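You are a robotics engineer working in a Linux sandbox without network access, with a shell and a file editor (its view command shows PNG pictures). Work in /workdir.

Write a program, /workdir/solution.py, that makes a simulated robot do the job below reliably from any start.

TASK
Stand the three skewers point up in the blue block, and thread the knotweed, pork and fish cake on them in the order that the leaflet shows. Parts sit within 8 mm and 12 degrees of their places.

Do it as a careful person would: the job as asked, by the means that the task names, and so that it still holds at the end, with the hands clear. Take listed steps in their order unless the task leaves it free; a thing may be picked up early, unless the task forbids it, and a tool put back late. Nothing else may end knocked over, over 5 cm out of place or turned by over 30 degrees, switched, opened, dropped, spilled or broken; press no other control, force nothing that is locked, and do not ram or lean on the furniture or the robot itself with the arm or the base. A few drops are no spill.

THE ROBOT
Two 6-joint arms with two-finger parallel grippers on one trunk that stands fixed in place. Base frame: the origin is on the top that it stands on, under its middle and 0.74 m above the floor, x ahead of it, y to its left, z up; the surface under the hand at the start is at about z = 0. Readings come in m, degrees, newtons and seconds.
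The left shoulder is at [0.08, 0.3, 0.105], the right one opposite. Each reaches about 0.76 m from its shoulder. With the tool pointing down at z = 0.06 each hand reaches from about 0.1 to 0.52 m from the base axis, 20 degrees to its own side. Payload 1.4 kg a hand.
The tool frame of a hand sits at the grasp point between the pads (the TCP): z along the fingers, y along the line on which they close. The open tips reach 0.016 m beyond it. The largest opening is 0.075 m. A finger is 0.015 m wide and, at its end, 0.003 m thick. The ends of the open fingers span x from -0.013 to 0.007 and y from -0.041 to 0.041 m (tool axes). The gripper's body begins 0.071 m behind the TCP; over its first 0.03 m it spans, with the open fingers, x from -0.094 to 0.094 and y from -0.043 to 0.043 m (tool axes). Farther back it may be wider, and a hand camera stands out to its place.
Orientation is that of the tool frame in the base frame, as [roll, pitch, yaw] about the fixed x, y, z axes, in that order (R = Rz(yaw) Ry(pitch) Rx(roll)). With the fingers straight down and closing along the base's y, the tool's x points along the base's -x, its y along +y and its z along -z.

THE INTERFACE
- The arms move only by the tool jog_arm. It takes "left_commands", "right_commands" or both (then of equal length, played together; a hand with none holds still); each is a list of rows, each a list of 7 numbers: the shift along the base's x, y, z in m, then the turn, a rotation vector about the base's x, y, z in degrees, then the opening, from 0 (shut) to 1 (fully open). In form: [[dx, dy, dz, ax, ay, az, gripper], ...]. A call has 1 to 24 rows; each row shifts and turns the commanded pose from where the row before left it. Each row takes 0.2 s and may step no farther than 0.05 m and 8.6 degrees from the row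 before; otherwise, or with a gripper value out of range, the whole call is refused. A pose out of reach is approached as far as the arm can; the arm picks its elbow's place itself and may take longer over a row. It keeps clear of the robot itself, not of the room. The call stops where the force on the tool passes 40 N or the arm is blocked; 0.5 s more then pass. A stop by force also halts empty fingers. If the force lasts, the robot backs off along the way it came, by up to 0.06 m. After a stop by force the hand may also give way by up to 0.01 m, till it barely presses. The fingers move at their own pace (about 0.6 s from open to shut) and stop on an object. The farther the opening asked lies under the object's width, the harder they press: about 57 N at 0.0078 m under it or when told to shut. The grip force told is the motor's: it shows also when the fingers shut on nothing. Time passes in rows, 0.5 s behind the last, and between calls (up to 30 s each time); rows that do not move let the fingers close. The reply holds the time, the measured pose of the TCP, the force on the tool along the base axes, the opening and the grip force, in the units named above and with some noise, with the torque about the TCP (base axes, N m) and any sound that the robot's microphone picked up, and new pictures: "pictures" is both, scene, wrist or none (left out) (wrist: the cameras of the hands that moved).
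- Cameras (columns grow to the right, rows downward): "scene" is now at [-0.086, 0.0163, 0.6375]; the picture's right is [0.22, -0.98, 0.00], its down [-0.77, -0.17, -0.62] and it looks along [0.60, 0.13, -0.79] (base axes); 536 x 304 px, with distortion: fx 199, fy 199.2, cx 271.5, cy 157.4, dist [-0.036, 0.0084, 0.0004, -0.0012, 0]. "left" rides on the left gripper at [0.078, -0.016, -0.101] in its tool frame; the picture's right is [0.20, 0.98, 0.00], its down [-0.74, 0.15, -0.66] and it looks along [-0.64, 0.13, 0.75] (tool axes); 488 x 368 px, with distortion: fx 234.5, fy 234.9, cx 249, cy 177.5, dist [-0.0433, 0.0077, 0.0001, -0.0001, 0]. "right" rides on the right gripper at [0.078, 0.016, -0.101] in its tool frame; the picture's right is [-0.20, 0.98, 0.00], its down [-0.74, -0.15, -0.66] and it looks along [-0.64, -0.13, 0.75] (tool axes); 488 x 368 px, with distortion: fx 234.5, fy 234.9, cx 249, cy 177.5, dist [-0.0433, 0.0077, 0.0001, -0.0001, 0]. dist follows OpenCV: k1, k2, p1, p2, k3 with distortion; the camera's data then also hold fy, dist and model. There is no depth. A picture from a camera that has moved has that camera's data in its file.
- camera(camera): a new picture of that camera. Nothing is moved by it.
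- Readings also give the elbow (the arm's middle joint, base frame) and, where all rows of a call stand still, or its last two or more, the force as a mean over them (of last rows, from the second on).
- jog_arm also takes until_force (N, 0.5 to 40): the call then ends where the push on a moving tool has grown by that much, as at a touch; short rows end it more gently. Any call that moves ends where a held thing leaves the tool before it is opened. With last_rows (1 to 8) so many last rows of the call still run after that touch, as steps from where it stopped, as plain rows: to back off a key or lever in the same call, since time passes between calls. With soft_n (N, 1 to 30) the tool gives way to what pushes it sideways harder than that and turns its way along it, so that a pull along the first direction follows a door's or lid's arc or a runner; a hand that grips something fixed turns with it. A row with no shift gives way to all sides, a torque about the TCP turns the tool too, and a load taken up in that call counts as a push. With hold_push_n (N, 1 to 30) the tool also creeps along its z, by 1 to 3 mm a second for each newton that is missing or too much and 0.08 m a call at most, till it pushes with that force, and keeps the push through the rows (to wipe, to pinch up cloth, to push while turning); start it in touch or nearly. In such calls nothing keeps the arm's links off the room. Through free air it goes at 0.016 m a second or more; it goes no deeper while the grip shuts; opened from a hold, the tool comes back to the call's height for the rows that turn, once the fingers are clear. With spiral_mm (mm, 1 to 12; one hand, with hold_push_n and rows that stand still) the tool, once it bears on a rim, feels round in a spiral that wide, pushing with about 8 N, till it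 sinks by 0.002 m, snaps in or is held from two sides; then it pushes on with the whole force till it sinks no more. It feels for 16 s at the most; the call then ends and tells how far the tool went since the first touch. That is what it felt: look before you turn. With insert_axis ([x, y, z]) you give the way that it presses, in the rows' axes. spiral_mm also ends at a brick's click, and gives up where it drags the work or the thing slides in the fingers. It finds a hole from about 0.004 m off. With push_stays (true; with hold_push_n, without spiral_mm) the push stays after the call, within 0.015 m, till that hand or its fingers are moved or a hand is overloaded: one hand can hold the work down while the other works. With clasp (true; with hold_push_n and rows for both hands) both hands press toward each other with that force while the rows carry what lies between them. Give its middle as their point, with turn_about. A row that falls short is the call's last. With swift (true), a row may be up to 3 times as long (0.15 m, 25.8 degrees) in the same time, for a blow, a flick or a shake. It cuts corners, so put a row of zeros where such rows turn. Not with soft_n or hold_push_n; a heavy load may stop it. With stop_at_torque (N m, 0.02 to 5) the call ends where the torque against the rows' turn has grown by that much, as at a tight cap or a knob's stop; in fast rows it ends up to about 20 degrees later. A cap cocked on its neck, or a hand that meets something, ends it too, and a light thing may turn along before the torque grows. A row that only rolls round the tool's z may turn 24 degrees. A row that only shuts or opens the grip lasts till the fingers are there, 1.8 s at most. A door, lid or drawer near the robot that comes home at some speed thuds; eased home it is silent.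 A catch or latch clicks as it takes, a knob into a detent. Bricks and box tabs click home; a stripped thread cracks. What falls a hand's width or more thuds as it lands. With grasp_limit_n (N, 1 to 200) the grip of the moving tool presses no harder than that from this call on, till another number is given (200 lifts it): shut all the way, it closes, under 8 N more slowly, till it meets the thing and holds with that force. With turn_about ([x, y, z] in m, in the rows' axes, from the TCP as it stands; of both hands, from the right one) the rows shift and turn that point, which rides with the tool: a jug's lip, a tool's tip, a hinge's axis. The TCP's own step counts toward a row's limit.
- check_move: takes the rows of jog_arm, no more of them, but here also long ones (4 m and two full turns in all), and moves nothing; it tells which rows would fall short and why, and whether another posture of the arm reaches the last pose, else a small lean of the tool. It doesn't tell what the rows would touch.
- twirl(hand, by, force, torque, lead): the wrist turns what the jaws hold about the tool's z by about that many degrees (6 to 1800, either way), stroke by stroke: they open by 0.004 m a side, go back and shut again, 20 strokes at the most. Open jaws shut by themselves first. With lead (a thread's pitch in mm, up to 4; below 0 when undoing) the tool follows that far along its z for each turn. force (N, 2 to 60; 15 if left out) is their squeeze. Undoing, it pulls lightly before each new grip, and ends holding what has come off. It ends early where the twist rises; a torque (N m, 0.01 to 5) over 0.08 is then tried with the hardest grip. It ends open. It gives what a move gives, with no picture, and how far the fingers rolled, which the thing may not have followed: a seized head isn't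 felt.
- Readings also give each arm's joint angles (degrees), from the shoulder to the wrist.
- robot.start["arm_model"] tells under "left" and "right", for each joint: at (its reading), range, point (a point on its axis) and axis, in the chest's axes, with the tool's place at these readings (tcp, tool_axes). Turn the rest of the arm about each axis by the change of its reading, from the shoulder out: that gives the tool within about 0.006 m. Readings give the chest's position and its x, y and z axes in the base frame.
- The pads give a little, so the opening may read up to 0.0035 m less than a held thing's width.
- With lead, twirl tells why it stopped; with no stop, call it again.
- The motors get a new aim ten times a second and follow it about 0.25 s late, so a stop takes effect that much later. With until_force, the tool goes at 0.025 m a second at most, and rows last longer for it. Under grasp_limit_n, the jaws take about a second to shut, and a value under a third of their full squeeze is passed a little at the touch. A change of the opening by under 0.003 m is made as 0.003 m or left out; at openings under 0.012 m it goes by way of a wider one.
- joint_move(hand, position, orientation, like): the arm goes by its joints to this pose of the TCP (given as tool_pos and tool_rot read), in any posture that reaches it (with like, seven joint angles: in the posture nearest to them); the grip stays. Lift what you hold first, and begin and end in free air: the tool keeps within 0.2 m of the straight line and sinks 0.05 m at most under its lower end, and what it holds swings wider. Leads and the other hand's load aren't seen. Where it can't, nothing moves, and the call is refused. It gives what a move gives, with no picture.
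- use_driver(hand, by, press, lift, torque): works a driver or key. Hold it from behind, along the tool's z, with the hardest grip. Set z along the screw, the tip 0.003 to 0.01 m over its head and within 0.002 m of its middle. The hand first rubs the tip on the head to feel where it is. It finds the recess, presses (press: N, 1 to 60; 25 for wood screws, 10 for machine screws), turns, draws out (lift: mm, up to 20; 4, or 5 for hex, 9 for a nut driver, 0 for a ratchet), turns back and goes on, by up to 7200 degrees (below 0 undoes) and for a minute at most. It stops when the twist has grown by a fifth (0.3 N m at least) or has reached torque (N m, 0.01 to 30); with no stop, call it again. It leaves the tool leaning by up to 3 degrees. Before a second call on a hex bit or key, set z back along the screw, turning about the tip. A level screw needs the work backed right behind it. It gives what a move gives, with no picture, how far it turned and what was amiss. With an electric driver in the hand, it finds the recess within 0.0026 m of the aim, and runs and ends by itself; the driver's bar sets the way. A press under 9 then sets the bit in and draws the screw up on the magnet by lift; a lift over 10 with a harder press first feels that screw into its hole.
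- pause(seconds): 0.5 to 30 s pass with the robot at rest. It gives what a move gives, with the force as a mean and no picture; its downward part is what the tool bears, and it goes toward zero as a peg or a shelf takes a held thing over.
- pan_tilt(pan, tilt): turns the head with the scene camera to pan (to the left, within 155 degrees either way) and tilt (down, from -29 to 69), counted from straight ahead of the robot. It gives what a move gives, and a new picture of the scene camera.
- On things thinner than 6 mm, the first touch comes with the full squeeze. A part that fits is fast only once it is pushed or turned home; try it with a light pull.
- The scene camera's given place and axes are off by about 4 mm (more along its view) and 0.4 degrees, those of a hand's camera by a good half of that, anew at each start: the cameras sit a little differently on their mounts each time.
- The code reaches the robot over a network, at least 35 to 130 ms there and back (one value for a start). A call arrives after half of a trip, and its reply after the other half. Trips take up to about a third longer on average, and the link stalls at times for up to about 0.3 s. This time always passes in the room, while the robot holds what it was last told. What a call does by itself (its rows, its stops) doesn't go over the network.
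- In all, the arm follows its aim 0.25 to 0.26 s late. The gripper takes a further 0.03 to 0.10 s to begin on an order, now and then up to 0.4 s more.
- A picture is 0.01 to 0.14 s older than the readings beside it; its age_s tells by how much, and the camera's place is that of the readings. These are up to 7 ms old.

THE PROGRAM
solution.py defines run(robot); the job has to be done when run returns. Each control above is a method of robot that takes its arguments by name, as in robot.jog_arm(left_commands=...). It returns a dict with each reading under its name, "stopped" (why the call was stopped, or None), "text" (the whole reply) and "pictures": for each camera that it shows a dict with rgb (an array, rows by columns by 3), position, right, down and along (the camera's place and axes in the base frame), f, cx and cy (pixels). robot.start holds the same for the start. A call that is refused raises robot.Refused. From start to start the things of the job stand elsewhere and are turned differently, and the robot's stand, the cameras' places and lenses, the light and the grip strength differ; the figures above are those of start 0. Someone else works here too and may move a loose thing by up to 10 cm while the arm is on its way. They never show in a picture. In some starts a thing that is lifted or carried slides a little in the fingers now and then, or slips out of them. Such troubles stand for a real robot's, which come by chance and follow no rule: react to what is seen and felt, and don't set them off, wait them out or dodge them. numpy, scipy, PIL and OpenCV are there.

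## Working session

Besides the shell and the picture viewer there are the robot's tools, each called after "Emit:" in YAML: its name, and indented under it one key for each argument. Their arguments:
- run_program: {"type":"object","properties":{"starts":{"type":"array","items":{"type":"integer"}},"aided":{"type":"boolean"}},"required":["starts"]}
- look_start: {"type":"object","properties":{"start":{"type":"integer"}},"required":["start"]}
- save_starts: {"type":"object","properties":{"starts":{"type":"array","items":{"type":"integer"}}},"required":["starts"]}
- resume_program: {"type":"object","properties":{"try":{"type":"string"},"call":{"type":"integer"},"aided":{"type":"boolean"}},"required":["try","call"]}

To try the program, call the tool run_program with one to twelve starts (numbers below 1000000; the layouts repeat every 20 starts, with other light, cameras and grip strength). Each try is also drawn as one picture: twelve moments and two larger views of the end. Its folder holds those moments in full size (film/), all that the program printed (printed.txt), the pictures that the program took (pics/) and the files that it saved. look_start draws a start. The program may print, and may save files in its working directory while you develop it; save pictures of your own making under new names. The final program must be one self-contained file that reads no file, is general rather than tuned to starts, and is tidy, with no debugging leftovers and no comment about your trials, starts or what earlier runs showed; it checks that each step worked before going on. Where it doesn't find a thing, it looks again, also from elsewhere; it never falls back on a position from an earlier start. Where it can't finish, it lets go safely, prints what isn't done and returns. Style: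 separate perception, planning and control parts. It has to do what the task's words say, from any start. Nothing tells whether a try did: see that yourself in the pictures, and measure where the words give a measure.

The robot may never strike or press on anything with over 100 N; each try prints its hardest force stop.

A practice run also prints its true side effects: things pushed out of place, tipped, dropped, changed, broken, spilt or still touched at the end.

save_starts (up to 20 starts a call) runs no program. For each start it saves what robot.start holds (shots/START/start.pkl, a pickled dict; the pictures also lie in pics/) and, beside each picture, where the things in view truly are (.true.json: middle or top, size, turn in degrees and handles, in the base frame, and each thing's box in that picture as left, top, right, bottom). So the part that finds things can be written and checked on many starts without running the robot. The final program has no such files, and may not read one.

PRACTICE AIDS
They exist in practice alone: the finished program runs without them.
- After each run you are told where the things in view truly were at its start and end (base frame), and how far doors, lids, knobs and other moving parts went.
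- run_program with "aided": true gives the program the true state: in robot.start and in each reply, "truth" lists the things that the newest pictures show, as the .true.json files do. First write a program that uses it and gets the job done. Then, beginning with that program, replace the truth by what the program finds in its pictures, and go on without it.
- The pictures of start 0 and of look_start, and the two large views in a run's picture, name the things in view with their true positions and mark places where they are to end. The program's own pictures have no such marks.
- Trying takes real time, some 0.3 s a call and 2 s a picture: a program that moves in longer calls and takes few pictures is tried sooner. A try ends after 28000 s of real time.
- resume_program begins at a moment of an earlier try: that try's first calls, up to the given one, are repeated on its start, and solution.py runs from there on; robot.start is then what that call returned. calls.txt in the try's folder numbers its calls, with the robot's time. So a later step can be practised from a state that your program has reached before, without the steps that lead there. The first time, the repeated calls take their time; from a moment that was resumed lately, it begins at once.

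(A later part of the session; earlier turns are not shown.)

Emit:
run_program:
  starts: [40,41,42,43,44,45,46,47,48,49,50,51]

```text
start 40: the program ran to its end; ended at 936 s after 582 calls; force stops 0; side effects: none; picture: runs/025_start40/film.png
truly, at the start (base frame, m): blue skewer block middle [0.259, -0.026, 0.02], turned 24.0 degrees; bamboo skewer middle [0.28, 0.093, 0.081], turned -90.0 degrees; bamboo skewer middle [0.33, 0.092, 0.081], turned -90.0 degrees; bamboo skewer middle [0.38, 0.092, 0.081], turned -90.0 degrees; pork roll middle [0.283, -0.243, 0.012], turned -85.0 degrees; knotweed ring middle [0.267, 0.317, 0.013], turned -81.0 degrees; pork roll middle [0.288, -0.295, 0.012], turned -85.0 degrees; knotweed ring middle [0.275, 0.266, 0.013], turned -81.0 degrees; knotweed ring middle [0.284, 0.215, 0.013], turned -81.0 degrees; fish cake ring middle [0.347, -0.238, 0.012], turned -85.0 degrees; knotweed ring middle [0.33, 0.328, 0.013], turned -81.0 degrees; pork roll middle [0.302, -0.363, 0.012], turned 35.0 degrees; fish cake ring middle [0.375, -0.295, 0.012], turned -177.0 degrees; knotweed ring middle [0.338, 0.276, 0.013], turned -81.0 degrees; fish cake ring middle [0.334, -0.303, 0.012], turned 174.0 degrees; knotweed ring middle [0.309, 0.249, 0.01], turned 167.0 degrees
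truly, at the end (base frame, m): blue skewer block middle [0.259, -0.026, 0.02], turned 24.0 degrees; bamboo skewer middle [0.316, 0.0, 0.084], turned -154.0 degrees; bamboo skewer middle [0.26, -0.026, 0.084], turned -159.0 degrees; pork roll middle [0.316, -0.001, 0.051], turned -56.0 degrees; knotweed ring middle [0.258, -0.027, 0.098], turned -178.0 degrees; pork roll middle [0.313, 0.0, 0.097], turned -59.0 degrees; fish cake ring middle [0.201, -0.052, 0.051], turned 9.0 degrees; knotweed ring middle [0.205, -0.053, 0.12], turned 136.0 degrees; pork roll middle [0.259, -0.025, 0.121], turned 166.0 degrees; fish cake ring middle [0.206, -0.055, 0.097], turned -93.0 degrees; knotweed ring middle [0.203, -0.052, 0.074], turned 135.0 degrees; fish cake ring middle [0.259, -0.028, 0.075], turned -69.0 degrees; knotweed ring middle [0.314, 0.0, 0.12], turned 112.0 degrees; pork roll tray middle [0.32, -0.293, 0.009], turned -85.0 degrees; knotweed ring tray middle [0.307, 0.271, 0.009], turned -81.0 degrees; skewer holder middle [0.333, 0.092, 0.013], turned -90.0 degrees
Done.

start 41: the program ran to its end; ended at 941 s after 583 calls; force stops 0; side effects: none; picture: runs/025_start41/film.png
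truly, at the start (base frame, m): blue skewer block middle [0.354, 0.057, 0.02], turned -99.0 degrees; bamboo skewer middle [0.267, 0.207, 0.081], turned -91.0 degrees; bamboo skewer middle [0.317, 0.206, 0.081], turned -91.0 degrees; bamboo skewer middle [0.367, 0.206, 0.081], turned -91.0 degrees; pork roll middle [0.278, -0.148, 0.012], turned -90.0 degrees; pork roll middle [0.278, -0.2, 0.012], turned -90.0 degrees; knotweed ring middle [0.299, 0.395, 0.01], turned 70.0 degrees; knotweed ring middle [0.267, 0.361, 0.01], turned 87.0 degrees; fish cake ring middle [0.342, -0.148, 0.012], turned -90.0 degrees; knotweed ring middle [0.34, 0.429, 0.013], turned -96.0 degrees; pork roll middle [0.278, -0.252, 0.012], turned -90.0 degrees; fish cake ring middle [0.342, -0.2, 0.012], turned -90.0 degrees; knotweed ring middle [0.334, 0.377, 0.013], turned -96.0 degrees; fish cake ring middle [0.342, -0.252, 0.012], turned -90.0 degrees; knotweed ring middle [0.343, 0.328, 0.01], turned 67.0 degrees; skewer holder middle [0.319, 0.206, 0.013], turned -91.0 degrees
truly, at the end (base frame, m): blue skewer block middle [0.354, 0.057, 0.02], turned -99.0 degrees; bamboo skewer middle [0.353, 0.058, 0.084], turned -101.0 degrees; bamboo skewer middle [0.365, 0.119, 0.084], turned -101.0 degrees; pork roll middle [0.365, 0.117, 0.051], turned -12.0 degrees; pork roll middle [0.363, 0.12, 0.097], turned -11.0 degrees; knotweed ring middle [0.344, -0.003, 0.12], turned 109.0 degrees; knotweed ring middle [0.352, 0.057, 0.098], turned 154.0 degrees; fish cake ring middle [0.343, -0.004, 0.051], turned -54.0 degrees; knotweed ring middle [0.345, -0.006, 0.074], turned 129.0 degrees; pork roll middle [0.355, 0.059, 0.121], turned 19.0 degrees; fish cake ring middle [0.346, -0.003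, 0.097], turned -7.0 degrees; knotweed ring middle [0.354, 0.056, 0.052], turned 164.0 degrees; fish cake ring middle [0.353, 0.058, 0.075], turned 20.0 degrees; knotweed ring middle [0.366, 0.119, 0.12], turned 159.0 degrees; knotweed ring tray middle [0.302, 0.381, 0.009], turned -96.0 degrees; pork roll tray middle [0.31, -0.2, 0.009], turned -90.0 degrees
Done.

start 42: the program ran to its end; ended at 980 s after 627 calls; force stops 0; side effects: none; picture: runs/025_start42/film.png
truly, at the start (base frame, m): blue skewer block middle [0.291, -0.023, 0.02], turned -43.0 degrees; bamboo skewer middle [0.25, 0.149, 0.081], turned -99.0 degrees; bamboo skewer middle [0.299, 0.141, 0.081], turned -99.0 degrees; bamboo skewer middle [0.348, 0.133, 0.081], turned -99.0 degrees; pork roll middle [0.276, -0.199, 0.012], turned -85.0 degrees; knotweed ring middle [0.25, 0.37, 0.013], turned -69.0 degrees; pork roll middle [0.28, -0.251, 0.012], turned -85.0 degrees; knotweed ring middle [0.269, 0.321, 0.013], turned -69.0 degrees; knotweed ring middle [0.294, 0.288, 0.01], turned 28.0 degrees; fish cake ring middle [0.34, -0.194, 0.012], turned -85.0 degrees; knotweed ring middle [0.31, 0.393, 0.013], turned -69.0 degrees; pork roll middle [0.285, -0.303, 0.012], turned -85.0 degrees; fish cake ring middle [0.344, -0.245, 0.012], turned -85.0 degrees; knotweed ring middle [0.329, 0.345, 0.013], turned -69.0 degrees; fish cake ring middle [0.346, -0.309, 0.012], turned 90.0 degrees; knotweed ring middle [0.363, 0.296, 0.01], turned 81.0 degrees
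truly, at the end (base frame, m): blue skewer block middle [0.291, -0.023, 0.02], turned -43.0 degrees; bamboo skewer middle [0.29, -0.023, 0.084], turned -43.0 degrees; bamboo skewer middle [0.337, -0.064, 0.084], turned -43.0 degrees; pork roll middle [0.248, 0.021, 0.051], turned -83.0 degrees; pork roll middle [0.247, 0.02, 0.097], turned 25.0 degrees; knotweed ring middle [0.245, 0.02, 0.12], turned 64.0 degrees; fish cake ring middle [0.338, -0.064, 0.051], turned -66.0 degrees; pork roll middle [0.292, -0.021, 0.121], turned 34.0 degrees; fish cake ring middle [0.29, -0.022, 0.075], turned -48.0 degrees; fish cake ring middle [0.338, -0.064, 0.097], turned -172.0 degrees; knotweed ring middle [0.336, -0.063, 0.12], turned 109.0 degrees; knotweed ring tray middle [0.299, 0.333, 0.009], turned -69.0 degrees; pork roll tray middle [0.312, -0.248, 0.009], turned -85.0 degrees; skewer holder middle [0.302, 0.141, 0.013], turned -99.0 degrees; skewer leaflet middle [0.551, -0.035, 0.133], turned -95.0 degrees
Done.

start 43: the program ran to its end; ended at 919 s after 589 calls; force stops 0; side effects: none; picture: runs/025_start43/film.png
truly, at the start (base frame, m): blue skewer block middle [0.261, 0.009, 0.02], turned -14.0 degrees; bamboo skewer middle [0.236, 0.212, 0.081], turned -93.0 degrees; bamboo skewer middle [0.286, 0.209, 0.081], turned -93.0 degrees; bamboo skewer middle [0.336, 0.207, 0.081], turned -93.0 degrees; pork roll middle [0.228, -0.148, 0.012], turned -90.0 degrees; pork roll middle [0.228, -0.2, 0.012], turned -90.0 degrees; knotweed ring middle [0.228, 0.365, 0.013], turned -90.0 degrees; knotweed ring middle [0.228, 0.313, 0.013], turned -90.0 degrees; fish cake ring middle [0.292, -0.148, 0.012], turned -90.0 degrees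; knotweed ring middle [0.292, 0.417, 0.013], turned -90.0 degrees; pork roll middle [0.228, -0.252, 0.012], turned -90.0 degrees; fish cake ring middle [0.292, -0.2, 0.012], turned -90.0 degrees; knotweed ring middle [0.292, 0.365, 0.013], turned -90.0 degrees; fish cake ring middle [0.267, -0.251, 0.012], turned 89.0 degrees; knotweed ring middle [0.314, 0.313, 0.01], turned 83.0 degrees; skewer holder middle [0.289, 0.209, 0.013], turned -93.0 degrees
truly, at the end (base frame, m): blue skewer block middle [0.261, 0.009, 0.02], turned -14.0 degrees; bamboo skewer middle [0.32, -0.008, 0.084], turned 166.0 degrees; bamboo skewer middle [0.26, 0.008, 0.084], turned 166.0 degrees; pork roll middle [0.201, 0.025, 0.097], turned -33.0 degrees; knotweed ring middle [0.26, 0.005, 0.098], turned 119.0 degrees; pork roll middle [0.201, 0.024, 0.051], turned -25.0 degrees; knotweed ring middle [0.32, -0.009, 0.074], turned 118.0 degrees; knotweed ring middle [0.259, 0.007, 0.052], turned 153.0 degrees; fish cake ring middle [0.32, -0.007, 0.097], turned -101.0 degrees; knotweed ring middle [0.2, 0.025, 0.12], turned 119.0 degrees; pork roll middle [0.259, 0.006, 0.121], turned -12.0 degrees; fish cake ring middle [0.26, 0.009, 0.075], turned -48.0 degrees; fish cake ring middle [0.32, -0.009, 0.051], turned 149.0 degrees; knotweed ring middle [0.319, -0.009, 0.12], turned 73.0 degrees; knotweed ring tray middle [0.26, 0.365, 0.009], turned -90.0 degrees; pork roll tray middle [0.26, -0.2, 0.009], turned -90.0 degrees
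Done.

start 44: the program ran to its end; ended at 985 s after 582 calls; force stops 0; side effects: none; picture: runs/025_start44/film.png
truly, at the start (base frame, m): blue skewer block middle [0.234, -0.12, 0.02], turned 170.0 degrees; bamboo skewer middle [0.234, 0.047, 0.081], turned -97.0 degrees; bamboo skewer middle [0.284, 0.041, 0.081], turned -97.0 degrees; bamboo skewer middle [0.334, 0.035, 0.081], turned -97.0 degrees; pork roll middle [0.228, -0.298, 0.012], turned -90.0 degrees; knotweed ring middle [0.228, 0.267, 0.013], turned -90.0 degrees; pork roll middle [0.228, -0.35, 0.012], turned -90.0 degrees; knotweed ring middle [0.252, 0.213, 0.01], turned -7.0 degrees; knotweed ring middle [0.247, 0.156, 0.01], turned -52.0 degrees; fish cake ring middle [0.292, -0.298, 0.012], turned -90.0 degrees; knotweed ring middle [0.292, 0.267, 0.013], turned -90.0 degrees; fish cake ring middle [0.292, -0.35, 0.012], turned -90.0 degrees; knotweed ring middle [0.292, 0.215, 0.013], turned -90.0 degrees; fish cake ring middle [0.292, -0.402, 0.012], turned -90.0 degrees; knotweed ring middle [0.292, 0.163, 0.013], turned -90.0 degrees; pork roll tray middle [0.26, -0.35, 0.009], turned -90.0 degrees
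truly, at the end (base frame, m): blue skewer block middle [0.234, -0.12, 0.02], turned 170.0 degrees; bamboo skewer middle [0.296, -0.131, 0.084], turned -10.0 degrees; bamboo skewer middle [0.234, -0.119, 0.084], turned 169.0 degrees; pork roll middle [0.171, -0.109, 0.051], turned 48.0 degrees; pork roll middle [0.172, -0.107, 0.097], turned -77.0 degrees; knotweed ring middle [0.294, -0.133, 0.12], turned 77.0 degrees; knotweed ring middle [0.173, -0.107, 0.12], turned 83.0 degrees; pork roll middle [0.233, -0.119, 0.121], turned 77.0 degrees; fish cake ring middle [0.232, -0.12, 0.075], turned 47.0 degrees; fish cake ring middle [0.296, -0.131, 0.097], turned 23.0 degrees; pork roll tray middle [0.26, -0.35, 0.009], turned -90.0 degrees; knotweed ring tray middle [0.26, 0.215, 0.009], turned -90.0 degrees; skewer holder middle [0.286, 0.04, 0.013], turned -97.0 degrees; skewer leaflet middle [0.497, -0.073, 0.133], turned -90.0 degrees
Done.

start 45: the program ran to its end; ended at 951 s after 600 calls; force stops 0; side effects: none; picture: runs/025_start45/film.png
truly, at the start (base frame, m): blue skewer block middle [0.268, -0.089, 0.02], turned 6.0 degrees; bamboo skewer middle [0.284, 0.03, 0.081], turned -88.0 degrees; bamboo skewer middle [0.334, 0.032, 0.081], turned -88.0 degrees; bamboo skewer middle [0.384, 0.034, 0.081], turned -88.0 degrees; pork roll middle [0.278, -0.298, 0.012], turned -90.0 degrees; knotweed ring middle [0.297, 0.27, 0.013], turned -95.0 degrees; pork roll middle [0.278, -0.35, 0.012], turned -90.0 degrees; knotweed ring middle [0.321, 0.224, 0.01], turned -59.0 degrees; knotweed ring middle [0.277, 0.162, 0.01], turned 34.0 degrees; fish cake ring middle [0.342, -0.298, 0.012], turned -90.0 degrees; knotweed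 ring middle [0.361, 0.264, 0.013], turned -95.0 degrees; pork roll middle [0.278, -0.402, 0.012], turned -90.0 degrees; fish cake ring middle [0.342, -0.35, 0.012], turned -90.0 degrees; knotweed ring middle [0.356, 0.212, 0.013], turned -95.0 degrees; fish cake ring middle [0.332, -0.4, 0.012], turned -177.0 degrees; knotweed ring middle [0.328, 0.157, 0.01], turned 85.0 degrees
truly, at the end (base frame, m): blue skewer block middle [0.268, -0.089, 0.02], turned 6.0 degrees; bamboo skewer middle [0.267, -0.089, 0.084], turned 7.0 degrees; bamboo skewer middle [0.329, -0.083, 0.084], turned 7.0 degrees; pork roll middle [0.329, -0.082, 0.051], turned 9.0 degrees; knotweed ring middle [0.267, -0.087, 0.052], turned -177.0 degrees; pork roll middle [0.329, -0.084, 0.097], turned -66.0 degrees; knotweed ring middle [0.266, -0.09, 0.098], turned 83.0 degrees; knotweed ring middle [0.329, -0.084, 0.12], turned 104.0 degrees; fish cake ring middle [0.206, -0.094, 0.051], turned -98.0 degrees; knotweed ring middle [0.329, -0.083, 0.074], turned -167.0 degrees; pork roll middle [0.268, -0.09, 0.121], turned 33.0 degrees; fish cake ring middle [0.267, -0.091, 0.075], turned -37.0 degrees; fish cake ring middle [0.204, -0.097, 0.097], turned -59.0 degrees; knotweed ring middle [0.206, -0.098, 0.12], turned 99.0 degrees; pork roll tray middle [0.31, -0.35, 0.009], turned -90.0 degrees; knotweed ring tray middle [0.324, 0.215, 0.009], turned -95.0 degrees
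Done.

start 46: the program ran to its end; ended at 966 s after 580 calls; force stops 0; side effects: ks pork2 broken; picture: runs/025_start46/film.png
truly, at the start (base frame, m): blue skewer block middle [0.316, -0.012, 0.02], turned 135.0 degrees; bamboo skewer middle [0.263, 0.13, 0.081], turned -91.0 degrees; bamboo skewer middle [0.313, 0.129, 0.081], turned -91.0 degrees; bamboo skewer middle [0.363, 0.128, 0.081], turned -91.0 degrees; pork roll middle [0.278, -0.198, 0.012], turned -90.0 degrees; knotweed ring middle [0.278, 0.367, 0.013], turned -90.0 degrees; pork roll middle [0.278, -0.25, 0.012], turned -90.0 degrees; knotweed ring middle [0.278, 0.315, 0.013], turned -90.0 degrees; knotweed ring middle [0.276, 0.282, 0.01], turned 108.0 degrees; fish cake ring middle [0.342, -0.198, 0.012], turned -90.0 degrees; knotweed ring middle [0.342, 0.367, 0.013], turned -90.0 degrees; pork roll middle [0.289, -0.315, 0.012], turned 88.0 degrees; fish cake ring middle [0.342, -0.25, 0.012], turned -90.0 degrees; knotweed ring middle [0.318, 0.304, 0.01], turned 138.0 degrees; fish cake ring middle [0.342, -0.302, 0.012], turned -90.0 degrees; knotweed ring middle [0.361, 0.319, 0.01], turned 69.0 degrees
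truly, at the end (base frame, m): blue skewer block middle [0.316, -0.012, 0.02], turned 135.0 degrees; pork roll middle [0.278, -0.198, 0.012], turned -90.0 degrees; pork roll middle [0.271, 0.034, 0.097], turned -126.0 degrees; knotweed ring middle [0.318, -0.011, 0.098], turned 52.0 degrees; fish cake ring middle [0.359, -0.056, 0.097], turned -97.0 degrees; pork roll middle [0.274, 0.033, 0.051], turned 131.0 degrees; fish cake ring middle [0.316, -0.013, 0.075], turned -47.0 degrees; knotweed ring middle [0.311, 0.297, 0.01], turned -137.0 degrees; fish cake ring middle [0.36, -0.055, 0.051], turned -23.0 degrees; knotweed ring middle [0.359, 0.322, 0.01], turned 108.0 degrees; knotweed ring tray middle [0.31, 0.314, 0.009], turned -90.0 degrees; pork roll tray middle [0.31, -0.25, 0.009], turned -90.0 degrees; skewer holder middle [0.316, 0.13, 0.013], turned -91.0 degrees; skewer leaflet middle [0.547, 0.044, 0.133], turned -92.0 degrees
Setback: the fingers have lost their load.
Setback: the knotweed is not as it was.
Setback: the leaflet, the block and the holder are not all in sight.
Setback: the leaflet, the block and the holder are not all in sight.
Setback: the leaflet, the block and the holder are not all in sight.
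Setback: the leaflet, the block and the holder are not all in sight.
Setback: the leaflet, the block and the holder are not all in sight.
Setback: the leaflet, the block and the holder are not all in sight.
Setback: the leaflet, the block and the holder are not all in sight.
Giving up: a step has failed too often.
Not done: 0 skewers are not in the block; not threaded: knotweed, pork, knotweed

start 47: the program ran to its end; ended at 1025 s after 650 calls; force stops 0; side effects: ks pork1 broken; picture: runs/025_start47/film.png
truly, at the start (base frame, m): blue skewer block middle [0.226, -0.049, 0.02], turned 112.0 degrees; bamboo skewer middle [0.231, 0.1, 0.081], turned -89.0 degrees; bamboo skewer middle [0.281, 0.101, 0.081], turned -89.0 degrees; bamboo skewer middle [0.331, 0.102, 0.081], turned -89.0 degrees; pork roll middle [0.228, -0.248, 0.012], turned -90.0 degrees; knotweed ring middle [0.228, 0.317, 0.013], turned -90.0 degrees; pork roll middle [0.228, -0.3, 0.012], turned -90.0 degrees; knotweed ring middle [0.255, 0.257, 0.01], turned -10.0 degrees; knotweed ring middle [0.228, 0.213, 0.013], turned -90.0 degrees; fish cake ring middle [0.292, -0.248, 0.012], turned -90.0 degrees; knotweed ring middle [0.292, 0.317, 0.013], turned -90.0 degrees; pork roll middle [0.228, -0.352, 0.012], turned -90.0 degrees; fish cake ring middle [0.292, -0.3, 0.012], turned -90.0 degrees; knotweed ring middle [0.292, 0.265, 0.013], turned -90.0 degrees; fish cake ring middle [0.292, -0.352, 0.012], turned -90.0 degrees; knotweed ring middle [0.292, 0.213, 0.013], turned -90.0 degrees
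truly, at the end (base frame, m): blue skewer block middle [0.282, -0.046, 0.02], turned 101.0 degrees; bamboo skewer middle [0.294, -0.107, 0.084], turned -81.0 degrees; bamboo skewer middle [0.282, -0.046, 0.084], turned -79.0 degrees; pork roll middle [0.27, 0.016, 0.051], turned -96.0 degrees; knotweed ring middle [0.283, -0.047, 0.098], turned 150.0 degrees; pork roll middle [0.269, 0.014, 0.097], turned -26.0 degrees; knotweed ring middle [0.292, -0.109, 0.12], turned -176.0 degrees; fish cake ring middle [0.292, -0.107, 0.051], turned -89.0 degrees; knotweed ring middle [0.27, 0.015, 0.12], turned 176.0 degrees; pork roll middle [0.28, -0.044, 0.121], turned 29.0 degrees; fish cake ring middle [0.284, -0.047, 0.075], turned -31.0 degrees; knotweed ring middle [0.292, -0.108, 0.074], turned 178.0 degrees; fish cake ring middle [0.295, -0.107, 0.097], turned -16.0 degrees; pork roll tray middle [0.26, -0.3, 0.009], turned -90.0 degrees; knotweed ring tray middle [0.26, 0.265, 0.009], turned -90.0 degrees; skewer holder middle [0.281, 0.101, 0.013], turned -89.0 degrees
Setback: the block or the holder is not where it was.
Done.

start 48: the program ran to its end; ended at 843 s after 480 calls; force stops 0; side effects: none; picture: runs/025_start48/film.png
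truly, at the start (base frame, m): blue skewer block middle [0.333, -0.045, 0.02], turned -37.0 degrees; bamboo skewer middle [0.295, 0.099, 0.081], turned -91.0 degrees; bamboo skewer middle [0.345, 0.098, 0.081], turned -91.0 degrees; bamboo skewer middle [0.395, 0.097, 0.081], turned -91.0 degrees; pork roll middle [0.278, -0.248, 0.012], turned -90.0 degrees; knotweed ring middle [0.278, 0.317, 0.013], turned -90.0 degrees; pork roll middle [0.278, -0.3, 0.012], turned -90.0 degrees; knotweed ring middle [0.28, 0.279, 0.01], turned 71.0 degrees; knotweed ring middle [0.302, 0.232, 0.01], turned 58.0 degrees; fish cake ring middle [0.342, -0.248, 0.012], turned -90.0 degrees; knotweed ring middle [0.342, 0.317, 0.013], turned -90.0 degrees; pork roll middle [0.278, -0.352, 0.012], turned -90.0 degrees; fish cake ring middle [0.342, -0.3, 0.012], turned -90.0 degrees; knotweed ring middle [0.357, 0.272, 0.01], turned -22.0 degrees; fish cake ring middle [0.367, -0.343, 0.012], turned 176.0 degrees; knotweed ring middle [0.342, 0.213, 0.013], turned -90.0 degrees
truly, at the end (base frame, m): blue skewer block middle [0.333, -0.045, 0.02], turned -37.0 degrees; bamboo skewer middle [0.282, -0.009, 0.084], turned -36.0 degrees; bamboo skewer middle [0.333, -0.045, 0.084], turned -37.0 degrees; bamboo skewer middle [0.433, -0.007, 0.024], turned -42.0 degrees; pork roll middle [0.278, -0.248, 0.012], turned -90.0 degrees; knotweed ring middle [0.278, 0.317, 0.013], turned -90.0 degrees; pork roll middle [0.278, -0.3, 0.012], turned -90.0 degrees; knotweed ring middle [0.347, 0.212, 0.01], turned -15.0 degrees; knotweed ring middle [0.3, 0.234, 0.01], turned 140.0 degrees; fish cake ring middle [0.458, 0.019, 0.012], turned -49.0 degrees; knotweed ring middle [0.28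, -0.01, 0.074], turned 133.0 degrees; pork roll middle [0.28, -0.007, 0.051], turned -40.0 degrees; fish cake ring middle [0.331, -0.044, 0.075], turned -50.0 degrees; knotweed ring middle [0.359, 0.275, 0.01], turned 66.0 degrees; fish cake ring middle [0.367, -0.343, 0.012], turned 176.0 degrees; pork roll tray middle [0.31, -0.3, 0.009], turned -90.0 degrees
Setback: the left arm does not get to its goal.
Setback: the left arm does not get to its goal.
Setback: the knotweed has turned in the fingers.
Setback: the knotweed has turned in the fingers.
Setback: the skewer is not to be seen.
Setback: the skewer is not to be seen.
Setback: the skewer is not to be seen.
Setback: the skewer is not to be seen.
Setback: the skewer is not to be seen.
Setback: the skewer is not to be seen.
Giving up: a step has failed too often.
Not done: 0 skewers are not in the block; not threaded: pork, knotweed, knotweed, pork, knotweed, fish cake, knotweed

start 49: the program ran to its end; ended at 1423 s after 863 calls; force stops 0; side effects: none; picture: runs/025_start49/film.png
truly, at the start (base frame, m): blue skewer block middle [0.207, -0.006, 0.02], turned -137.0 degrees; bamboo skewer middle [0.199, 0.135, 0.081], turned -86.0 degrees; bamboo skewer middle [0.249, 0.139, 0.081], turned -86.0 degrees; bamboo skewer middle [0.299, 0.143, 0.081], turned -86.0 degrees; pork roll middle [0.228, -0.198, 0.012], turned -90.0 degrees; knotweed ring middle [0.228, 0.367, 0.013], turned -90.0 degrees; pork roll middle [0.228, -0.25, 0.012], turned -90.0 degrees; knotweed ring middle [0.228, 0.315, 0.013], turned -90.0 degrees; knotweed ring middle [0.228, 0.263, 0.013], turned -90.0 degrees; fish cake ring middle [0.292, -0.198, 0.012], turned -90.0 degrees; knotweed ring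 middle [0.292, 0.367, 0.013], turned -90.0 degrees; pork roll middle [0.23, -0.312, 0.012], turned -102.0 degrees; fish cake ring middle [0.276, -0.257, 0.012], turned 17.0 degrees; knotweed ring middle [0.292, 0.315, 0.013], turned -90.0 degrees; fish cake ring middle [0.292, -0.302, 0.012], turned -90.0 degrees; knotweed ring middle [0.27, 0.282, 0.01], turned 144.0 degrees
truly, at the end (base frame, m): blue skewer block middle [0.207, -0.006, 0.02], turned -137.0 degrees; bamboo skewer middle [0.161, -0.048, 0.084], turned -135.0 degrees; bamboo skewer middle [0.209, -0.007, 0.084], turned -137.0 degrees; bamboo skewer middle [0.253, 0.037, 0.084], turned -135.0 degrees; pork roll middle [0.253, 0.036, 0.051], turned -134.0 degrees; knotweed ring middle [0.208, -0.007, 0.098], turned 130.0 degrees; pork roll middle [0.253, 0.036, 0.097], turned -6.0 degrees; knotweed ring middle [0.251, 0.035, 0.074], turned 143.0 degrees; knotweed ring middle [0.208, -0.007, 0.052], turned -61.0 degrees; fish cake ring middle [0.163, -0.047, 0.051], turned -43.0 degrees; knotweed ring middle [0.161, -0.049, 0.12], turned 154.0 degrees; pork roll middle [0.209, -0.005, 0.121], turned 40.0 degrees; fish cake ring middle [0.208, -0.006, 0.075], turned 103.0 degrees; knotweed ring middle [0.161, -0.048, 0.074], turned 169.0 degrees; fish cake ring middle [0.161, -0.046, 0.097], turned 33.0 degrees; knotweed ring middle [0.252, 0.036, 0.12], turned 60.0 degrees
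Setback: the skewer does not go into its slot.
Setback: the skewer needs another grip.
Done.

start 50: the program ran to its end; ended at 1035 s after 640 calls; force stops 0; side effects: none; picture: runs/025_start50/film.png
truly, at the start (base frame, m): blue skewer block middle [0.256, -0.003, 0.02], turned -12.0 degrees; bamboo skewer middle [0.271, 0.114, 0.081], turned -75.0 degrees; bamboo skewer middle [0.319, 0.126, 0.081], turned -75.0 degrees; bamboo skewer middle [0.367, 0.139, 0.081], turned -75.0 degrees; pork roll middle [0.278, -0.198, 0.012], turned -90.0 degrees; knotweed ring middle [0.278, 0.367, 0.013], turned -90.0 degrees; pork roll middle [0.278, -0.25, 0.012], turned -90.0 degrees; knotweed ring middle [0.278, 0.315, 0.013], turned -90.0 degrees; knotweed ring middle [0.278, 0.263, 0.013], turned -90.0 degrees; fish cake ring middle [0.342, -0.198, 0.012], turned -90.0 degrees; knotweed ring middle [0.342, 0.367, 0.013], turned -90.0 degrees; pork roll middle [0.278, -0.302, 0.012], turned -90.0 degrees; fish cake ring middle [0.329, -0.245, 0.012], turned 103.0 degrees; knotweed ring middle [0.342, 0.315, 0.013], turned -90.0 degrees; fish cake ring middle [0.342, -0.302, 0.012], turned -90.0 degrees; knotweed ring middle [0.342, 0.263, 0.013], turned -90.0 degrees
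truly, at the end (base frame, m): blue skewer block middle [0.256, -0.003, 0.02], turned -12.0 degrees; bamboo skewer middle [0.317, -0.015, 0.084], turned -11.0 degrees; bamboo skewer middle [0.256, -0.004, 0.084], turned 170.0 degrees; pork roll middle [0.194, 0.01, 0.051], turned -104.0 degrees; knotweed ring middle [0.317, -0.013, 0.074], turned 133.0 degrees; pork roll middle [0.195, 0.008, 0.097], turned 20.0 degrees; fish cake ring middle [0.255, -0.005, 0.075], turned -41.0 degrees; knotweed ring middle [0.317, -0.017, 0.12], turned 179.0 degrees; pork roll middle [0.256, -0.007, 0.121], turned 4.0 degrees; fish cake ring middle [0.316, -0.015, 0.097], turned -59.0 degrees; fish cake ring middle [0.315, -0.014, 0.051], turned 22.0 degrees; knotweed ring middle [0.196, 0.008, 0.12], turned 139.0 degrees; knotweed ring tray middle [0.31, 0.315, 0.009], turned -90.0 degrees; pork roll tray middle [0.31, -0.25, 0.009], turned -90.0 degrees; skewer holder middle [0.32, 0.127, 0.013], turned -75.0 degrees
Setback: the fingers have lost their load.
Done.

start 51: the program ran to its end; ended at 927 s after 582 calls; force stops 0; side effects: none; picture: runs/025_start51/film.png
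truly, at the start (base frame, m): blue skewer block middle [0.319, -0.066, 0.02], turned -137.0 degrees; bamboo skewer middle [0.295, 0.112, 0.081], turned -86.0 degrees; bamboo skewer middle [0.345, 0.115, 0.081], turned -86.0 degrees; bamboo skewer middle [0.395, 0.118, 0.081], turned -86.0 degrees; pork roll middle [0.278, -0.248, 0.012], turned -90.0 degrees; knotweed ring middle [0.276, 0.318, 0.013], turned -91.0 degrees; pork roll middle [0.278, -0.3, 0.012], turned -90.0 degrees; knotweed ring middle [0.276, 0.266, 0.013], turned -91.0 degrees; knotweed ring middle [0.355, 0.225, 0.01], turned -123.0 degrees; fish cake ring middle [0.342, -0.248, 0.012], turned -90.0 degrees; knotweed ring middle [0.34, 0.317, 0.013], turned -91.0 degrees; pork roll middle [0.278, -0.352, 0.012], turned -90.0 degrees; fish cake ring middle [0.342, -0.3, 0.012], turned -90.0 degrees; knotweed ring middle [0.268, 0.229, 0.01], turned 166.0 degrees; fish cake ring middle [0.353, -0.361, 0.012], turned 116.0 degrees; knotweed ring middle [0.309, 0.216, 0.01], turned 143.0 degrees
truly, at the end (base frame, m): blue skewer block middle [0.319, -0.066, 0.02], turned -137.0 degrees; bamboo skewer middle [0.273, -0.11, 0.084], turned -137.0 degrees; bamboo skewer middle [0.364, -0.023, 0.084], turned -137.0 degrees; bamboo skewer middle [0.318, -0.066, 0.084], turned -137.0 degrees; pork roll middle [0.365, -0.025, 0.051], turned -42.0 degrees; pork roll middle [0.363, -0.023, 0.097], turned 20.0 degrees; knotweed ring middle [0.319, -0.069, 0.052], turned 171.0 degrees; knotweed ring middle [0.363, -0.023, 0.12], turned 106.0 degrees; fish cake ring middle [0.321, -0.068, 0.075], turned -40.0 degrees; knotweed ring middle [0.271, -0.11, 0.074], turned 112.0 degrees; pork roll middle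 [0.319, -0.066, 0.121], turned -12.0 degrees; fish cake ring middle [0.274, -0.112, 0.051], turned -37.0 degrees; knotweed ring middle [0.271, -0.11, 0.12], turned 105.0 degrees; fish cake ring middle [0.272, -0.109, 0.097], turned -142.0 degrees; knotweed ring middle [0.318, -0.068, 0.098], turned 125.0 degrees; pork roll tray middle [0.31, -0.3, 0.009], turned -90.0 degrees
Done.
```

View /workdir/runs/025_start46/film.png

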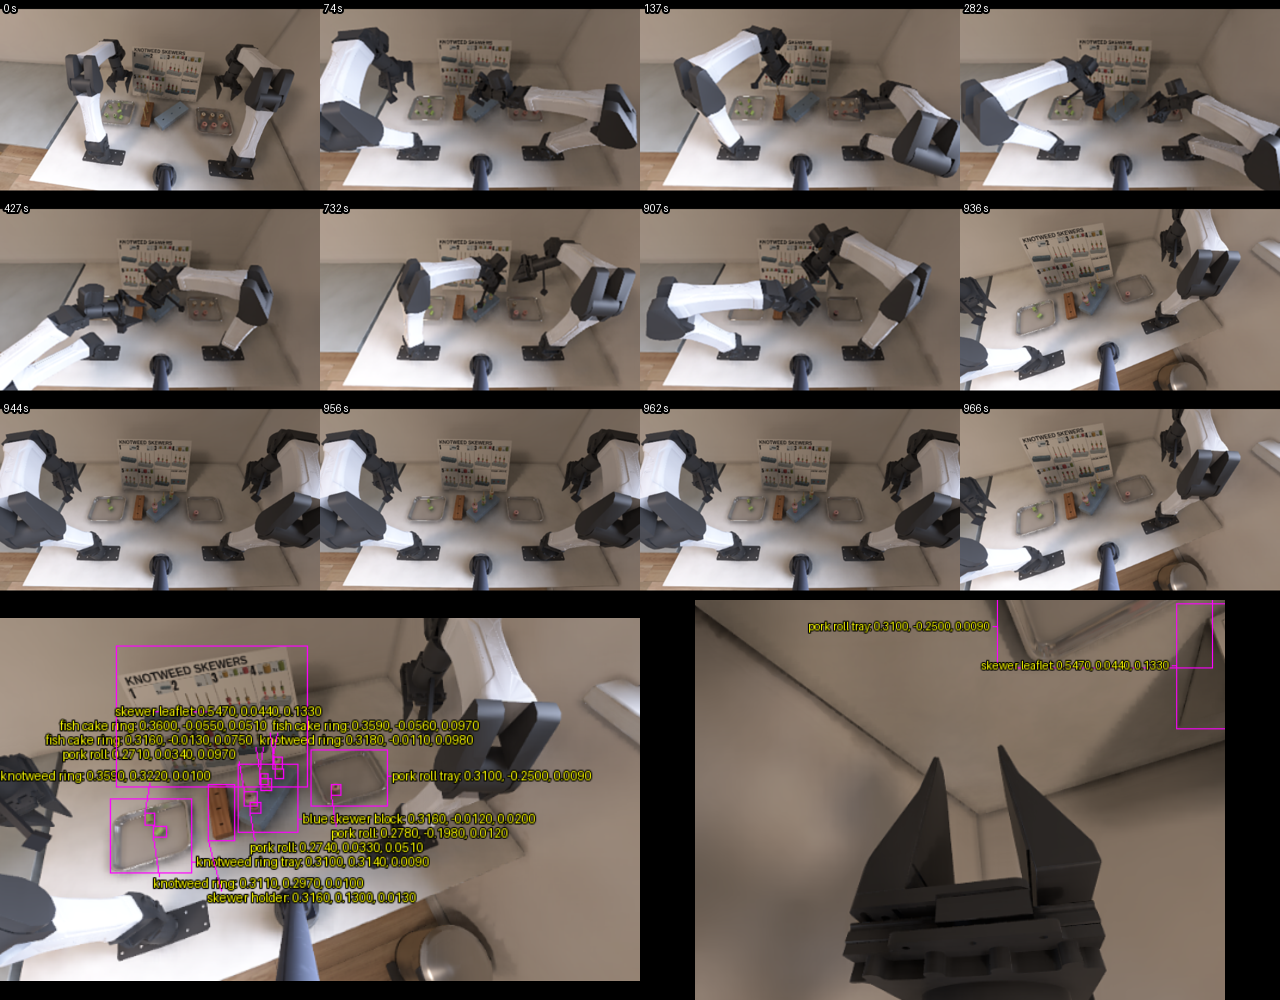

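```bash
cd /workdir; ls runs/025_start46 runs/025_start46/pics | head -20; ls runs/025_start46/pics | wc -l; head -c 1500 runs/025_start46/calls.txt; cat dev/replay.py; cat dev/full.py; cat dev/pv.py
```

```text
runs/025_start46:
calls.txt
film
film.png
pics
printed.txt
solution.py

runs/025_start46/pics:
000_left.json
000_left.png
000_right.json
000_right.png
000_scene.json
000_scene.png
001_scene.json
001_scene.png
005_scene.json
005_scene.png
007_left.json
408
1 1.2 s pan_tilt
2 4.6 s jog_arm
3 6.8 s jog_arm
4 7.8 s pan_tilt
5 12.5 s jog_arm
6 12.6 s camera
7 18.8 s jog_arm
8 21.2 s jog_arm
9 21.2 s camera
10 27.6 s jog_arm
11 30.2 s jog_arm
12 30.2 s camera
13 36.5 s jog_arm
14 37.9 s jog_arm
15 37.9 s camera
16 42.3 s jog_arm
17 42.3 s camera
18 48.3 s jog_arm
19 49.1 s jog_arm
20 49.2 s camera
21 53.9 s jog_arm
22 58.2 s jog_arm
23 58.3 s camera
24 61.3 s jog_arm
25 61.3 s camera
26 67.2 s jog_arm
27 67.2 s camera
28 73.7 s jog_arm
29 77.1 s jog_arm
30 77.2 s camera
31 83.4 s jog_arm
32 85.9 s jog_arm
33 86.0 s camera
34 92.0 s jog_arm
35 94.8 s jog_arm
36 94.8 s camera
37 101.1 s jog_arm
38 102.7 s jog_arm
39 102.7 s camera
40 107.1 s jog_arm
41 112.2 s jog_arm
42 112.3 s camera
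43 114.7 s jog_arm
44 114.7 s camera
45 119.7 s jog_arm
46 122.0 s jog_arm
47 122.0 s camera
48 126.2 s jog_arm
49 126.3 s camera
50 129.6 s jog_arm
51 133.0 s jog_arm
52 133.0 s camera
53 134.6 s jog_arm
54 135.8 s jog_arm
55 136.8 s jog_arm
56 137.8 s jog_arm
57 140.1 s jog_arm
58 141.3 s jog_arm
59 142.3 s jog_arm
60 142.4 s camera
61 144.4 s jog_arm
62 144.5 s camera
63 146.8 s jog_arm
64 149.3 s jog_arm
65 153.4 s jog_arm
66 153.5 s camera
67 153.8 s camera
68 156.6 s jog_arm
69 157.5 s jog_arm
70 158.5 s jog_arm
71 159.5 s jog_arm
72 159.6 s camera
73 159.9 s camera
74 162.3 s jog_arm
75 163.3 s jog_arm
76 164.2 s jog_arm
77 165.2 s jog_arm
78 165.3 s camera
79 165.6 s camera
80 167.9 s jog_arm
81 168.9 s jog_arm
82 169.8 s jog_arm
83 171.0 s jog_"""Replays a run's log through the current code (as far as the calls agree)."""
import sys,pickle,glob,os,time
os.environ['OPENBLAS_NUM_THREADS']='1'
sys.path.insert(0,'/workdir/dev')
import numpy as np
class End(BaseException): pass
class Fake:
    class Refused(Exception): pass
    def __init__(s,run,upto=None,strict=False):
        d=glob.glob(f'/workdir/runs/{run}*')[0];s.start,s.log=pickle.load(open(d+'/log.pkl','rb'));s.i=0;s.upto=upto or len(s.log);s.dir=d
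    def __getattr__(s,n):
        def f(**a):
            if s.i>=s.upto: raise End('end')
            m,b,r=s.log[s.i]
            if m!=n or set(a)!=set(b) or (n=='camera' and a!=b): raise End(f'diverged at {s.i+1}: {n} {list(a)} vs {m} {list(b)}')
            s.i+=1;return r
        return f
def replay(run,upto=None,quiet=False,setup=None):
    import wrap,sol
    fk=Fake(run,upto);wrap.F=open(os.devnull,'w') if quiet else sys.stdout;wrap.REC=wrap.Rec(fk)
    if not getattr(wrap,'done',0): wrap.install();wrap.done=1;sol.print=lambda *a:wrap.note('PRINT',*a)
    if setup: setup(wrap,sol)
    try: sol.run(wrap.REC)
    except End as e: print(e)
    except Exception:
        import traceback;print(traceback.format_exc()[-900:])
    return wrap.JOB,fk
if __name__=='__main__':
    replay(sys.argv[1],int(sys.argv[2]) if len(sys.argv)>2 else None)
"""full.py run call... : whole pictures"""
import sys,pickle,glob,cv2,numpy as np
sys.path.insert(0,'/workdir/dev')
from mont import mont
ims=[]
for arg in sys.argv[1:]:
    if '_' in arg: s,L=pickle.load(open(glob.glob(f'/workdir/runs/{arg}')[0]+'/log.pkl','rb'));run=arg;continue
    a,_,b=arg.partition('-')
    for i in range(int(a),int(b or a)+1):
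        for c,d in L[i-1][2].get('pictures',{}).items():
            im=d['rgb'][...,::-1]
            if c!='scene': im=im[::-1,::-1]
            im=im.copy();cv2.putText(im,f'{run[-2:]} {i} {c}',(3,18),0,.7,(0,255,255),2);ims.append(im)
mont(ims,'/workdir/tmp/m.png',4,.8)
"""pv.py run call... : hand pictures of a run near the fingers, flipped; prints truth"""
import sys,pickle,glob,cv2,numpy as np
sys.path.insert(0,'/workdir/dev')
from mont import mont
ims=[]
for arg in sys.argv[1:]:
    if '_' in arg: s,L=pickle.load(open(glob.glob(f'/workdir/runs/{arg}')[0]+'/log.pkl','rb'));run=arg;continue
    a,_,b=arg.partition('-')
    for i in range(int(a),int(b or a)+1):
        for c,d in L[i-1][2].get('pictures',{}).items():
            im=d['rgb'][...,::-1]
            if c!='scene': im=im[::-1,::-1][110:,70:420]
            im=im.copy();cv2.putText(im,f'{run[-2:]} {i} {c}',(3,14),0,.5,(0,255,255),1);ims.append(im)
mont(ims,'/workdir/tmp/m.png',4,1.1)
```

```bash
cd /workdir; cat dev/wrap.py; cat tmp/stub.py; cat dev/pack.py
```

```text
"""Development wrapper: logs calls, fits and steps."""
import resource,sys,pickle,time,traceback,os,gzip
sys.path.insert(0,'/workdir/dev')
import sol
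from sol import *
np.set_printoptions(precision=1,suppress=True,linewidth=200)
class Rec:
    def __init__(s,robot): s.robot=robot;s.start=robot.start;s.Refused=robot.Refused;s.log=[];s.t=0;s.pics=0;s.out=open('log.stream','wb');pickle.dump(robot.start,s.out)
    def __getattr__(s,n):
        def f(**a):
            t=time.time();r=getattr(s.robot,n)(**a);s.t+=time.time()-t;s.log.append((n,a,{k:v for k,v in r.items() if k!='pictures'}));s.pics+=len(r.get('pictures',()));pickle.dump((n,a,r),s.out);s.out.flush()
            if r.get('stopped'): note('STOP',r['stopped'])
            for l in r.get('text','').split('\n'):
                if 'out of reach' in l or 'sound' in l or 'heard' in l: note('TEXT',l[:200])
            return r
        return f
F=None;REC=None;JOB=None;FITS=[]
def note(*a):
    print(f'[{len(REC.log)}]',*a,file=F,flush=True)
def mm(T): return np.r_[T[:3,3]*1000]
def hook(cls,name,after=None,before=None):
    old=getattr(cls,name,None)
    if old is None: return
    def f(*a,**k):
        if before: before(*a,**k)
        r=old(*a,**k)
        if after: after(r,*a,**k)
        return r
    setattr(cls,name,f)
def keep(tag,pics,solid,pose,m):
    pickle.dump((len(REC.log),tag,[(p.camera,np.clip(p.rgb,0,255).astype(np.uint8),p.pose,p.focus,p.centre,p.cover.astype(np.float16)) for p in pics],solid,pose,m),FITS);FITS.flush()
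def tl(T): return 'tilt %.0f az %.0f'%(np.degrees(np.arccos(np.clip(-T[2,2],-1,1))),np.degrees(heading(-T[:3,0])))
def held_after(m,w,pics,hand):
    t=w.held(hand);P=w.pose(t);B=inverse(w.carrier('block'))@P;keep('held',pics,t.kind,P,m)
    note('  held',t.kind,'m %.2f'%m,'tool',mm(t.local),'ang %.1f'%np.degrees(np.arctan2(t.local[0,2],-t.local[2,2])),'block',mm(B),'lean',np.degrees(B[:2,2]),'spin %.1f'%np.degrees(wrap(heading(B[:3,0]),np.pi)) if t.kind=='skewer' else '','F',hand.read('wrist_force'),'op',hand.opening,hand.read('grasp_force'))
def standing_after(m,w,pics,sk):
    keep('stand',pics,'skewer',w.pose(sk),m);note('  stand m %.2f'%m,'tip',apply(sk.local,[0,0,.15])*1000)
def rings(w): return ' '.join(f'{t.kind[0]}{"S" if abs(t.local[2,2])>.7 else "L"}{t.local[0,3]*1000:.0f},{t.local[1,3]*1000:.0f}:{t.match*100:.0f}' for t in w.loose(*RING_SIZE))
LAST=[None]
def install():
    hook(World,'note_held',held_after);hook(World,'note_standing',standing_after)
    of=sol.fit
    def fit(*a,**k):
        LAST[0]=of(*a,**k);return LAST[0]
    sol.fit=fit
    hook(World,'note_threaded',lambda r,w,pics,st,least:(keep('stack',pics,st.wanted[len(st.rings)-bool(r)],*LAST[0]),note('  stack',r,'m %.2f'%LAST[0][1],mm(inverse(w.carrier('block'))@LAST[0][0]))))
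    hook(World,'note_lying',lambda r,w,pics,sk:(keep('lying',pics,'skewer',sk.local,LAST[0][1]),note('  lying',r,mm(sk.local),sk.local[:3,2]*100)))
    hook(World,'holder_match',lambda r,w,p:note('  holder m %.2f'%r))
    hook(Job,'scan_trays',lambda r,j:note('  rings',rings(j.world)))
    hook(Job,'find_skewer',before=lambda j:note('FIND SKEWER'))
    hook(Job,'put_back',before=lambda j,h:note('PUT BACK'))
    hook(Job,'holds_next_ring',before=lambda j,h:note('INSPECT'))
    hook(World,'read_card',lambda r,w,p:note('card',r and [''.join(k[0] for k in s) for s in r]))
    hook(Survey,'add',lambda r,s,p,h:r and note('  astray',p.camera,r))
    hook(Job,'approach',before=lambda j,p:note('PICK',p.hand.side,p.thing.kind,mm(j.world.pose(p.thing)),tl(j.world.pose(p.thing)@p.grasp),'rating %.4f'%p.rating,'open',round(p.opening,3),'m %.2f'%p.thing.match))
    hook(Hand,'grip',lambda r,h,k:note('  grasped',h.opening,h.read('grasp_force')))
    hook(Job,'bring',lambda r,j,h,poses,pts:note('  watcher',mm(j.world.other(h).pose),tl(j.world.other(h).pose),'dist %.0f'%(1000*length(apply(j.world.other(h).pose,j.world.other(h).lens[:3,3])-pts.mean(0))),'worker',tl(poses[0]),'down to %.0f'%(poses[-1][2,3]*1000)))
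    hook(World,'note_twist',lambda r,w,p,sk:note('  twist to %.1f'%np.degrees(wrap(heading((inverse(w.carrier('block'))@w.pose(sk))[:3,0]),np.pi))))
    hook(Job,'take_stock',before=lambda j:note('TAKE STOCK'))
    hook(Hand,'feel_for_hole',before=lambda h:note('  SPIRAL'))
    hook(Job,'__init__',lambda r,j,robot:globals().update(JOB=j))
    def pr(*a): note('PRINT',*a);print(f'[{len(REC.log)}]',*a)
    sol.print=pr
def run(robot):
    global F,REC,FITS
    FITS=open('fits.stream','wb');F=open('notes.txt','w');REC=Rec(robot);install();t=time.time();c=time.process_time()
    try: sol.run(REC)
    except Exception: traceback.print_exc(file=F);print(traceback.format_exc()[-700:])
    finally:
        print('wall %.0f sim %.0f cpu %.0f calls %d pics %d'%(time.time()-t,REC.t,time.process_time()-c,len(REC.log),REC.pics),'MB',resource.getrusage(resource.RUSAGE_SELF).ru_maxrss//1024)
        F.close()
import sys
sys.path.insert(0,'/workdir/dev')
from wrap import run
import glob,pickle,os
def items(f):
    out=[]
    with open(f,'rb') as h:
        while True:
            try: out.append(pickle.load(h))
            except Exception: return out
for f in glob.glob('/workdir/runs/*/log.stream'):
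    x=items(f);pickle.dump((x[0],x[1:]),open(f[:-6]+'pkl','wb'));os.remove(f)
for f in glob.glob('/workdir/runs/*/fits.stream'):
    pickle.dump(items(f),open(f[:-6]+'pkl','wb'));os.remove(f)
```

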